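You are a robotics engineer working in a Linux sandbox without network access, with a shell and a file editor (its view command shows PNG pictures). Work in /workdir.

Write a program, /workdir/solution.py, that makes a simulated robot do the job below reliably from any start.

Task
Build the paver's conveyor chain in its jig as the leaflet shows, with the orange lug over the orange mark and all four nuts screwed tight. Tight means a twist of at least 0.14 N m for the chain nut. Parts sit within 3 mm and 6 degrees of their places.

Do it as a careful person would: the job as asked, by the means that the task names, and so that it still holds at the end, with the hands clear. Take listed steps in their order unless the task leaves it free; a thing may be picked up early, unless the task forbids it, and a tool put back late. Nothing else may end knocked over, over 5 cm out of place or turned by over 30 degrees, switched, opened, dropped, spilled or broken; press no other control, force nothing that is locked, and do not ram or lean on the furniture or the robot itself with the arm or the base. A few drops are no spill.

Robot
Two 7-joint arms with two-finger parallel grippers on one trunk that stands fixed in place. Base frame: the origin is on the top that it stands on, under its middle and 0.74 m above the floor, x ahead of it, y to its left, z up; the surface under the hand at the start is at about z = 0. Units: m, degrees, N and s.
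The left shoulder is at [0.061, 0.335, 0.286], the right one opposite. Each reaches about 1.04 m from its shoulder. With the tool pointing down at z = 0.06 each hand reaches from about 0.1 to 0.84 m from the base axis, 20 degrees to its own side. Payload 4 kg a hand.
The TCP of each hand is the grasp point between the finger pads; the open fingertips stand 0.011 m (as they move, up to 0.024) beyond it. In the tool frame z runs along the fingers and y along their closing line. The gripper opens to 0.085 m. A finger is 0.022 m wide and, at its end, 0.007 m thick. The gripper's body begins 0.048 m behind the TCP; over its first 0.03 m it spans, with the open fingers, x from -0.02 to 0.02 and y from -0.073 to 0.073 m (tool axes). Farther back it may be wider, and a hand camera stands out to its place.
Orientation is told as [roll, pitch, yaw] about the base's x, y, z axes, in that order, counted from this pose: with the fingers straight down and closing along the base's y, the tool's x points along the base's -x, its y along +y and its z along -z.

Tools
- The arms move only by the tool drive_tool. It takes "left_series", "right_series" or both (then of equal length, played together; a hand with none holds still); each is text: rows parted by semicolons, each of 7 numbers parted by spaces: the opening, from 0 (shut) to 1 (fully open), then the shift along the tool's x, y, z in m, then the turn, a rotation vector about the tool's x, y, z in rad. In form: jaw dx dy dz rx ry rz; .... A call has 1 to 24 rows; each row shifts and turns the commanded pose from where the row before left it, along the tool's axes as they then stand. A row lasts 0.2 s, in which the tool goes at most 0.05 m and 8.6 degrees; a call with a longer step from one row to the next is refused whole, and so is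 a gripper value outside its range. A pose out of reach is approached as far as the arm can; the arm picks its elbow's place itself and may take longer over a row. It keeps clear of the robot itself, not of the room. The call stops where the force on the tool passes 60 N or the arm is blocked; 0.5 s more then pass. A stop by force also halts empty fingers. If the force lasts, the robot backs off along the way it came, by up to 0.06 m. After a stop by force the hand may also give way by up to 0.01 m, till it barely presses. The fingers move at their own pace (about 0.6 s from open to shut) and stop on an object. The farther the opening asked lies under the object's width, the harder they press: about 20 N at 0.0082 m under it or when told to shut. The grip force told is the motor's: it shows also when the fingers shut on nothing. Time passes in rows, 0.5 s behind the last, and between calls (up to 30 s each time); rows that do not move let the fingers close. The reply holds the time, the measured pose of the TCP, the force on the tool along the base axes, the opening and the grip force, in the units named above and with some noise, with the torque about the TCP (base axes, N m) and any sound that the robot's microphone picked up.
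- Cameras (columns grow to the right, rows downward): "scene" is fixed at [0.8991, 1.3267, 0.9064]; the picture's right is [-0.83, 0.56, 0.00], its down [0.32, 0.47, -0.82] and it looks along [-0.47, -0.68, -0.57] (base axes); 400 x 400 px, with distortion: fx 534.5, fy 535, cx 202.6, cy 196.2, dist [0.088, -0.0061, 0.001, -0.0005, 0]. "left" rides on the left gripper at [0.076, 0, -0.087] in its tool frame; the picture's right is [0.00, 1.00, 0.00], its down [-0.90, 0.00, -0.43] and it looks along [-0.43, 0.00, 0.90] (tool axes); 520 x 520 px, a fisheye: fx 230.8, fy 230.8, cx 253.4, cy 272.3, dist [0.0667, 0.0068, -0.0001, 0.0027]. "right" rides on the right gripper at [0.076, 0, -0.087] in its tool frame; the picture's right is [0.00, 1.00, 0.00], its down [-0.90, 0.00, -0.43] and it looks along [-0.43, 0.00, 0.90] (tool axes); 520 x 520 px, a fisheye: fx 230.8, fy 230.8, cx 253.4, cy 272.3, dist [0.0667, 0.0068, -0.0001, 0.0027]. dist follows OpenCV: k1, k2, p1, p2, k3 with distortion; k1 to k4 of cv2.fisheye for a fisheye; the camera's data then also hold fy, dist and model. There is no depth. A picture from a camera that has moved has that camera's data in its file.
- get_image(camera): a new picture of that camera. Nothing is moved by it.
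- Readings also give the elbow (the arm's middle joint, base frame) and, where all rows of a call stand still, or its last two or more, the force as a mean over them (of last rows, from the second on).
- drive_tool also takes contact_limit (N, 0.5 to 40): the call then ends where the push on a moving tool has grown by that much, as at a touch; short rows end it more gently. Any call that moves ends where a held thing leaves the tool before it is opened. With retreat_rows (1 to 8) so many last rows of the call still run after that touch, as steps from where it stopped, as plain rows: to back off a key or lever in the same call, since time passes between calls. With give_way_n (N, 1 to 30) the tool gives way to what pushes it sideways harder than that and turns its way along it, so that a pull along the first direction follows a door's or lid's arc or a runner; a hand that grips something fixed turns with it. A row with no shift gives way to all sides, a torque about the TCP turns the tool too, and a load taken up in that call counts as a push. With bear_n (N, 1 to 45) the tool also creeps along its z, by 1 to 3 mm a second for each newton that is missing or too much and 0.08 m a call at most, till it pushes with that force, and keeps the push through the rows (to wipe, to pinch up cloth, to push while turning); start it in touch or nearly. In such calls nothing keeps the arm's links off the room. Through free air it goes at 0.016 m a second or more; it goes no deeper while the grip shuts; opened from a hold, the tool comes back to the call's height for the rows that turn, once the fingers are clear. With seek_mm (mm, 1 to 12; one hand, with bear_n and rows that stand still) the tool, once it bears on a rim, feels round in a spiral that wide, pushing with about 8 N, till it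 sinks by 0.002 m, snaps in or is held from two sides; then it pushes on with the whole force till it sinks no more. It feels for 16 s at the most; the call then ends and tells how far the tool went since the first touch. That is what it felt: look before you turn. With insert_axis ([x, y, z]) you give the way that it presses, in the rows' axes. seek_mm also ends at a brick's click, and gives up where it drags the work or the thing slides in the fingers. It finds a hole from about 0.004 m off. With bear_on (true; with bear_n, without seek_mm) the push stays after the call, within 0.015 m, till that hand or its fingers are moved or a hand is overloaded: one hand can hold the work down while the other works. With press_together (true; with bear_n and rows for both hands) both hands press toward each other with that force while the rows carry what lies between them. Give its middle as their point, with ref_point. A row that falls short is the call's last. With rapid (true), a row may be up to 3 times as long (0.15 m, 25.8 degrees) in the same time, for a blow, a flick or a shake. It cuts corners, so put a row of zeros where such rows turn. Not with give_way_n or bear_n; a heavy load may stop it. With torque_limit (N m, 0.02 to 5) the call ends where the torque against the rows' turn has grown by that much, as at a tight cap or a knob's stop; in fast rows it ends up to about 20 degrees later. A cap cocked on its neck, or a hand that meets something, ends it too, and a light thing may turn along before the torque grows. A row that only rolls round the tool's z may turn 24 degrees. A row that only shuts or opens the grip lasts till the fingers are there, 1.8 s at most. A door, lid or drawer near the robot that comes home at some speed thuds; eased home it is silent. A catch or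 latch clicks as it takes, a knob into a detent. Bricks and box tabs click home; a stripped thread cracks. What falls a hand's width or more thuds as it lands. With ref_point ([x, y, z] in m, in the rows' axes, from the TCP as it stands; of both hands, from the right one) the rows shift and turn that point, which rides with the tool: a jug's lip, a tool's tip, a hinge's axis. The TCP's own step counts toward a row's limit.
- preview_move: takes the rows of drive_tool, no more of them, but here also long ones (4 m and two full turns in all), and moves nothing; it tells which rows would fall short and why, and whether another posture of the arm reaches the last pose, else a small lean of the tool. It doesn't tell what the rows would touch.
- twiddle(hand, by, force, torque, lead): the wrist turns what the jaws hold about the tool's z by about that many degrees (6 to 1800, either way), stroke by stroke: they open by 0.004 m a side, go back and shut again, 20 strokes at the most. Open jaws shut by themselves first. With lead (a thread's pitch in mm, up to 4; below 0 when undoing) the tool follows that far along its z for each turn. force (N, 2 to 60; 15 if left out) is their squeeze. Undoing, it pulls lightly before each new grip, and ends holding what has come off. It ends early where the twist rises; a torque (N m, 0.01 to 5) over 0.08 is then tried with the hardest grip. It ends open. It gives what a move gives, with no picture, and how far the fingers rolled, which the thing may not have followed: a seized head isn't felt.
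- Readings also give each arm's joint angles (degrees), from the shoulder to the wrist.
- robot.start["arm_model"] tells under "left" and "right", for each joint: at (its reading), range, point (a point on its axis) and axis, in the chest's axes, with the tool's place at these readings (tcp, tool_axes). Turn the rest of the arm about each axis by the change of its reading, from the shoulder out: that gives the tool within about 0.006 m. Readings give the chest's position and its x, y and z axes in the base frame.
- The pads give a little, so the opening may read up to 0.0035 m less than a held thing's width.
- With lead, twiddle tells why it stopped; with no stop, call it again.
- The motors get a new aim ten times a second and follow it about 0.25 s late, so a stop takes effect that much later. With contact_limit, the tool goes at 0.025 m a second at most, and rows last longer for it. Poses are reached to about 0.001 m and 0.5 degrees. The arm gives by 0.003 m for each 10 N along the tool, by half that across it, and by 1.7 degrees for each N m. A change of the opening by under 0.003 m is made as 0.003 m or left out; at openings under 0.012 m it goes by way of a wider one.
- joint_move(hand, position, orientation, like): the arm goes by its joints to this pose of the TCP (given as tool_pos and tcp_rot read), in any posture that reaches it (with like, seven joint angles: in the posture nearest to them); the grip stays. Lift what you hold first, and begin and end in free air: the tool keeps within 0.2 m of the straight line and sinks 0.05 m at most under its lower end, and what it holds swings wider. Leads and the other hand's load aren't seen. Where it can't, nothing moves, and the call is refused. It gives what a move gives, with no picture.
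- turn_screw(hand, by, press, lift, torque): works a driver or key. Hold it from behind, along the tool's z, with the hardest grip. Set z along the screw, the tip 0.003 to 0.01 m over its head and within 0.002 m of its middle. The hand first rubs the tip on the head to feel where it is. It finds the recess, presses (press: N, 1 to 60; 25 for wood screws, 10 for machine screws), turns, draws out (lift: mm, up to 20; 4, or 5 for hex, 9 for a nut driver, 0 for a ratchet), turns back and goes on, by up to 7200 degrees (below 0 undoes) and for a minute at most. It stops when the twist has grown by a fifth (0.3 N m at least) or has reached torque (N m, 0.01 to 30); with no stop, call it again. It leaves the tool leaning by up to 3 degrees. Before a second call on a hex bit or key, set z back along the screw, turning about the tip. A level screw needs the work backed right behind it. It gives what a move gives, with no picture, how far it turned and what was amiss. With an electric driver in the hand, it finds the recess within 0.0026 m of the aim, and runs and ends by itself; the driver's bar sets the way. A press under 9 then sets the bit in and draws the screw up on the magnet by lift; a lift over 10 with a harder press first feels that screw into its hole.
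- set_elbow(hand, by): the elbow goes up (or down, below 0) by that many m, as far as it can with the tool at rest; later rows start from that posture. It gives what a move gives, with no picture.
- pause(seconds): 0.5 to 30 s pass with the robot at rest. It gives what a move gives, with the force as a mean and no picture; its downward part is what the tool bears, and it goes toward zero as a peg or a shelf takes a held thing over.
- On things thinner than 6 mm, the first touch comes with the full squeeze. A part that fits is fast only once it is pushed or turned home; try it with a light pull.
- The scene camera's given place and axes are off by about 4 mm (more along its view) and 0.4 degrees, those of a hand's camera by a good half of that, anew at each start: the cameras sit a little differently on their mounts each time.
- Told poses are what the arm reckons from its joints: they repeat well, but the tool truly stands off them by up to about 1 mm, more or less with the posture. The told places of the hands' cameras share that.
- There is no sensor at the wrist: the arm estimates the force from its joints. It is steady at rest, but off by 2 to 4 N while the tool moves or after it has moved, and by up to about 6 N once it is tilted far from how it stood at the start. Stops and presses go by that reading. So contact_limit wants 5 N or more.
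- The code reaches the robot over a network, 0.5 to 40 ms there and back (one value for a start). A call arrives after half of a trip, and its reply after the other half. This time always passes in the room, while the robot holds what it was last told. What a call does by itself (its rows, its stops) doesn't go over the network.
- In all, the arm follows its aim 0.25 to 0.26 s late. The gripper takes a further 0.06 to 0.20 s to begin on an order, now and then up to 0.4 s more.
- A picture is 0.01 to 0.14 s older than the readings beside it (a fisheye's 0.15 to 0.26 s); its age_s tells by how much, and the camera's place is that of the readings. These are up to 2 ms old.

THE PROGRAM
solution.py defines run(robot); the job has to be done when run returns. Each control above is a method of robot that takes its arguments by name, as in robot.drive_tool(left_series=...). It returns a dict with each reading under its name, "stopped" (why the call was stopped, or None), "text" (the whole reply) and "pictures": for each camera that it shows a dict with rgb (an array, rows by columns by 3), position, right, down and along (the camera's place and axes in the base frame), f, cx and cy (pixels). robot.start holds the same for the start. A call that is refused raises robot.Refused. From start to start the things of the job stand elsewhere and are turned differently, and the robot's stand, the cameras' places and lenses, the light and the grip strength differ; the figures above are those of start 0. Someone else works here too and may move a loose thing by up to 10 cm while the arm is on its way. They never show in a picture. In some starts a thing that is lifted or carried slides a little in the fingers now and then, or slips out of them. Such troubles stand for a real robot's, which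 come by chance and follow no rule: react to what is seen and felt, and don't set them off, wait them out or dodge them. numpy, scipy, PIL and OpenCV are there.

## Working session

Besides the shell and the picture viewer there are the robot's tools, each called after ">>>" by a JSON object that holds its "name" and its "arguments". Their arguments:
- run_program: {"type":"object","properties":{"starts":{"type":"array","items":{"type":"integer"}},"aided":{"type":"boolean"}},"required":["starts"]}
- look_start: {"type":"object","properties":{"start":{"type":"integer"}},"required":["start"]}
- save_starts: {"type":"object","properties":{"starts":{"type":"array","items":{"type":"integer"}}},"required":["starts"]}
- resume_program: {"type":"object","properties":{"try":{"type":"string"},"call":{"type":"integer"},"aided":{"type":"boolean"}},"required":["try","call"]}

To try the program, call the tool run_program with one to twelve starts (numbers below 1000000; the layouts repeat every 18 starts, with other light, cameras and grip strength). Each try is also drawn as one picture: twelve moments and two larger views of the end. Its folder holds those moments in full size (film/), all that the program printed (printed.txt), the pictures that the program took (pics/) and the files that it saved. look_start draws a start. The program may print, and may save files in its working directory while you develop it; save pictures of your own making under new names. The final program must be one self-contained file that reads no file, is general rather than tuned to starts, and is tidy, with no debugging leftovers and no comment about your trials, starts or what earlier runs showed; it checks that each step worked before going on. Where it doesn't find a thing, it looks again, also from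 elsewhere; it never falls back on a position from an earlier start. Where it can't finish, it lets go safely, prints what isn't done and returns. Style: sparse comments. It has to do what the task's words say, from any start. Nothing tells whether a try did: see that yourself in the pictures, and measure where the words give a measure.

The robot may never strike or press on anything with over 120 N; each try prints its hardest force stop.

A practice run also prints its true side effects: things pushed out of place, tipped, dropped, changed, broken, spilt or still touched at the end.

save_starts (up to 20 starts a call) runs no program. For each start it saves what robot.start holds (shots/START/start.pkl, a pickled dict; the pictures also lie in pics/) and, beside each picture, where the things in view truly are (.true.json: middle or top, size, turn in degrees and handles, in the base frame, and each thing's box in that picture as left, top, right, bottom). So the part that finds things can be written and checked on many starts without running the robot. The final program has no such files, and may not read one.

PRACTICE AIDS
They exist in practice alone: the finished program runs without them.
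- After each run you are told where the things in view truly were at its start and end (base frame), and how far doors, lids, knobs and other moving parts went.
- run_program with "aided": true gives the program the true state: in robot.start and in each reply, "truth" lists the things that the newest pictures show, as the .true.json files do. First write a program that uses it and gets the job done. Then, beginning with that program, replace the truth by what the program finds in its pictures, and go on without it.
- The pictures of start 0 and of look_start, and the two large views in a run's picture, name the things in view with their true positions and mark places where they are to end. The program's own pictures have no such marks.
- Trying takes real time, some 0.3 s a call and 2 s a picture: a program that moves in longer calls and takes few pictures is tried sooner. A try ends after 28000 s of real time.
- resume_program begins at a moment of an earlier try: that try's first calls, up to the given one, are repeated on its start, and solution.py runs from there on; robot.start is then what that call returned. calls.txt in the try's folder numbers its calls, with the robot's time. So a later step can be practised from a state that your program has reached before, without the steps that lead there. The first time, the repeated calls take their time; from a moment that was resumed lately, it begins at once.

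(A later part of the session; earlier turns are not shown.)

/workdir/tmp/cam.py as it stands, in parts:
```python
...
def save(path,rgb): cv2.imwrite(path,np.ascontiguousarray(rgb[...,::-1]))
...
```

View /workdir/tmp/e0.png

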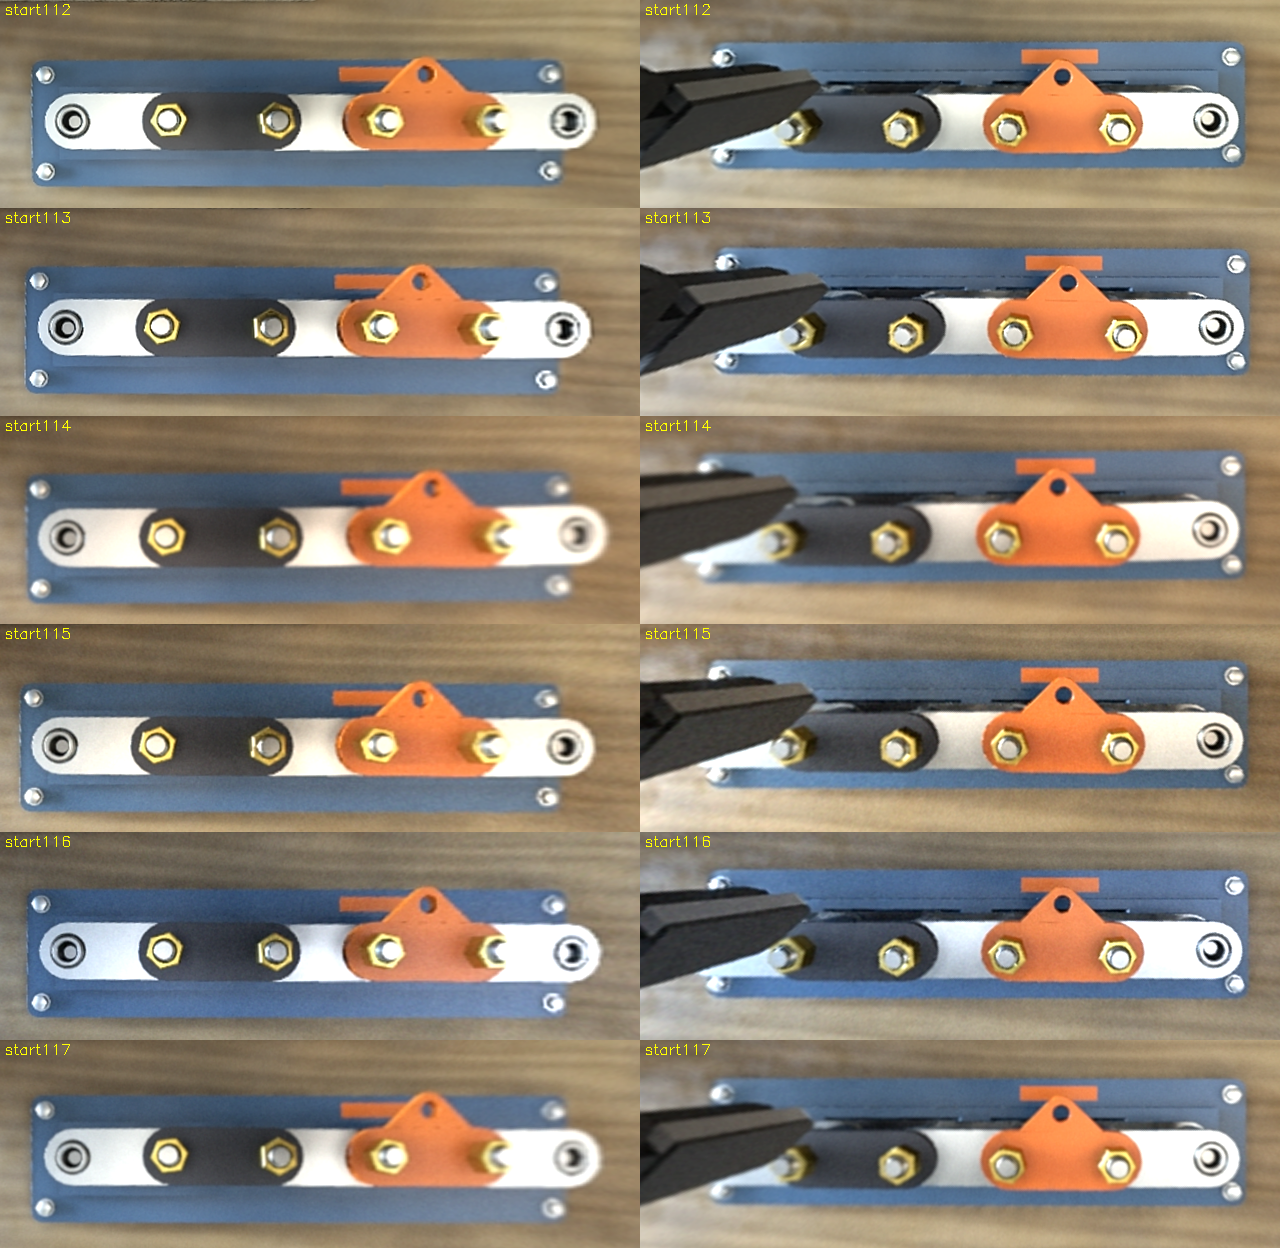

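View /workdir/tmp/e1.png

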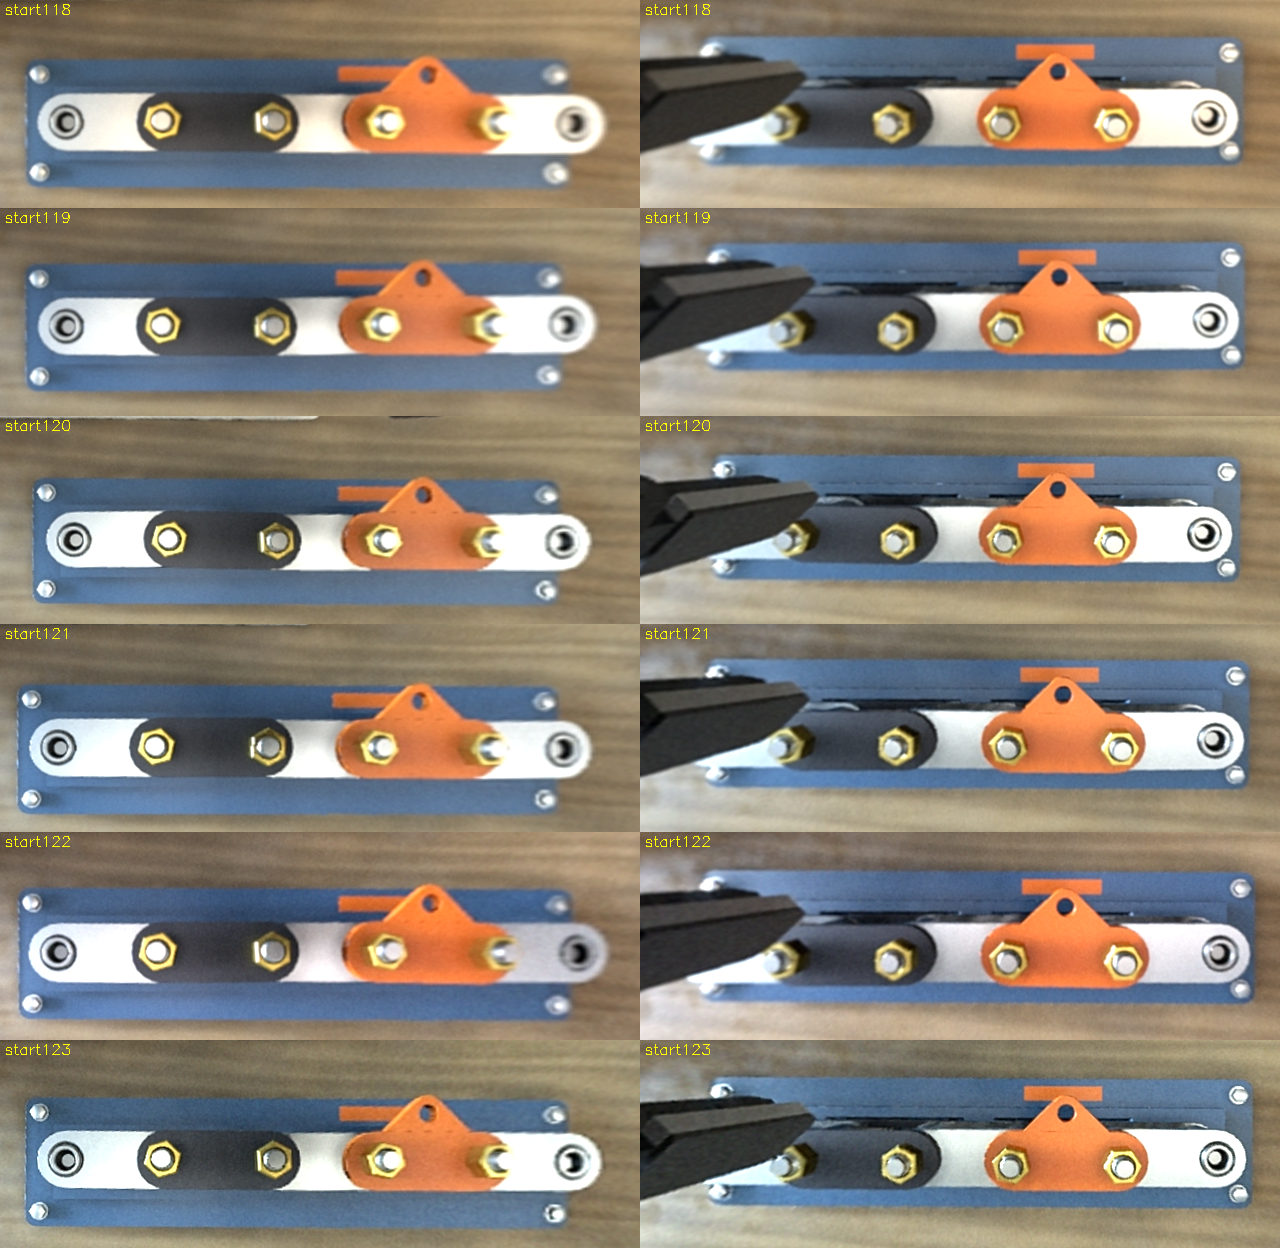

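```bash
cd /workdir && python - <<'E'
from PIL import Image,ImageDraw
import glob,os
ds=sorted(glob.glob('runs/02[45]_*'));S=Image.new('RGB',(6*280,4*250))
for i,d in enumerate(ds):
    im=Image.open(sorted(glob.glob(d+'/film/*'))[-1]).convert('RGB').crop((120,20,520,377)).resize((280,250),Image.LANCZOS)
    ImageDraw.Draw(im).text((4,236),d[-8:],fill=(255,255,0));S.paste(im,(i%6*280,i//6*250))
S.save('tmp/a.png')
E
cmp solution.py runs/025_start123/solution.py && cmp solution.py runs/024_start100/solution.py && echo "same file as tried"; grep -n "^import\|^from" solution.py; grep -niE "truth|pickle|debug|dbg|open\(|imwrite|trial|todo" solution.py; grep -n "#" solution.py | grep -v -- "-----" ; grep -n "print(" solution.py
```

```text
same file as tried
7:import contextlib
8:import functools
9:import itertools
10:from typing import NamedTuple
12:import cv2
13:import numpy as np
14:from scipy.spatial.transform import Rotation
1237:# The first pinch of each kind is the one that is firm enough for fitting.
1382:# Places of the hands as wrist distance and heading from the shoulder, TCP height and tool yaw.
1657:    # ---- taking and leaving parts
1777:    # ---- fitting parts
1903:    # ---- the whole job
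669:    def footprint(self):
749:                if clearance(part.footprint(), known + found) > -0.002 and coloured(self.views, part):
1961:                print(f"Trying again: {trouble}.")
1975:                print(f"Trying again: {trouble}.")
1982:        print("The chain is built and its nuts are tight.")
1985:        print(f"Not done: {trouble}. Still to be fitted: {left}.")
```

View /workdir/tmp/a.png

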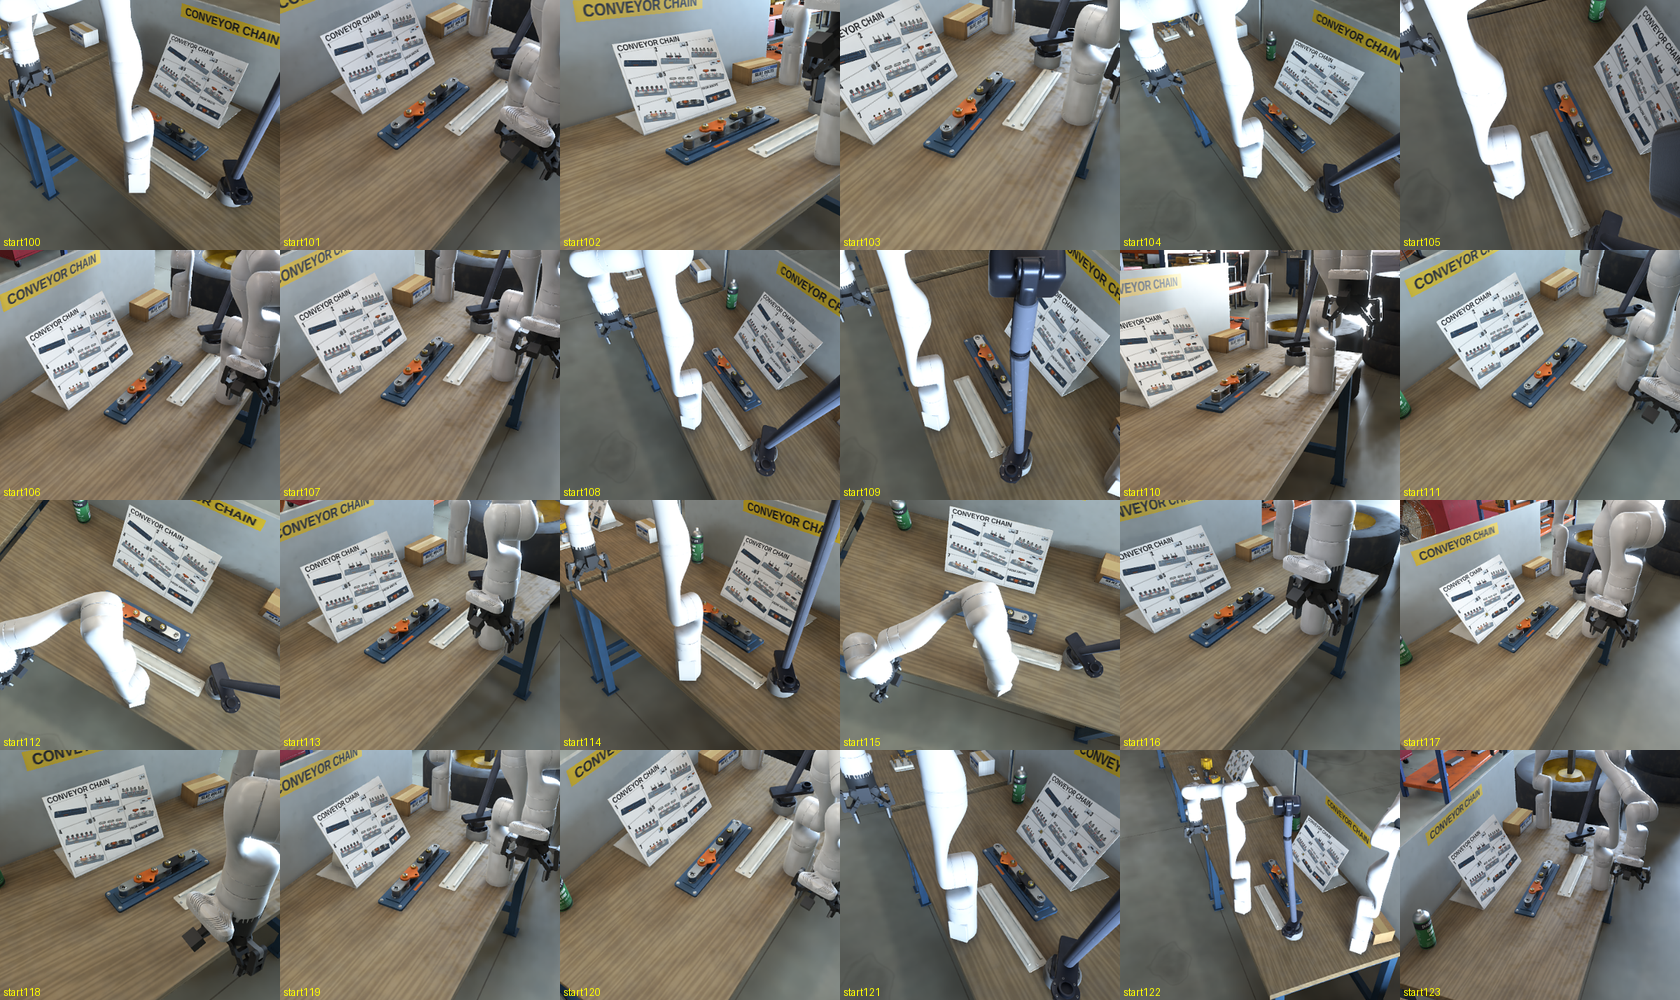

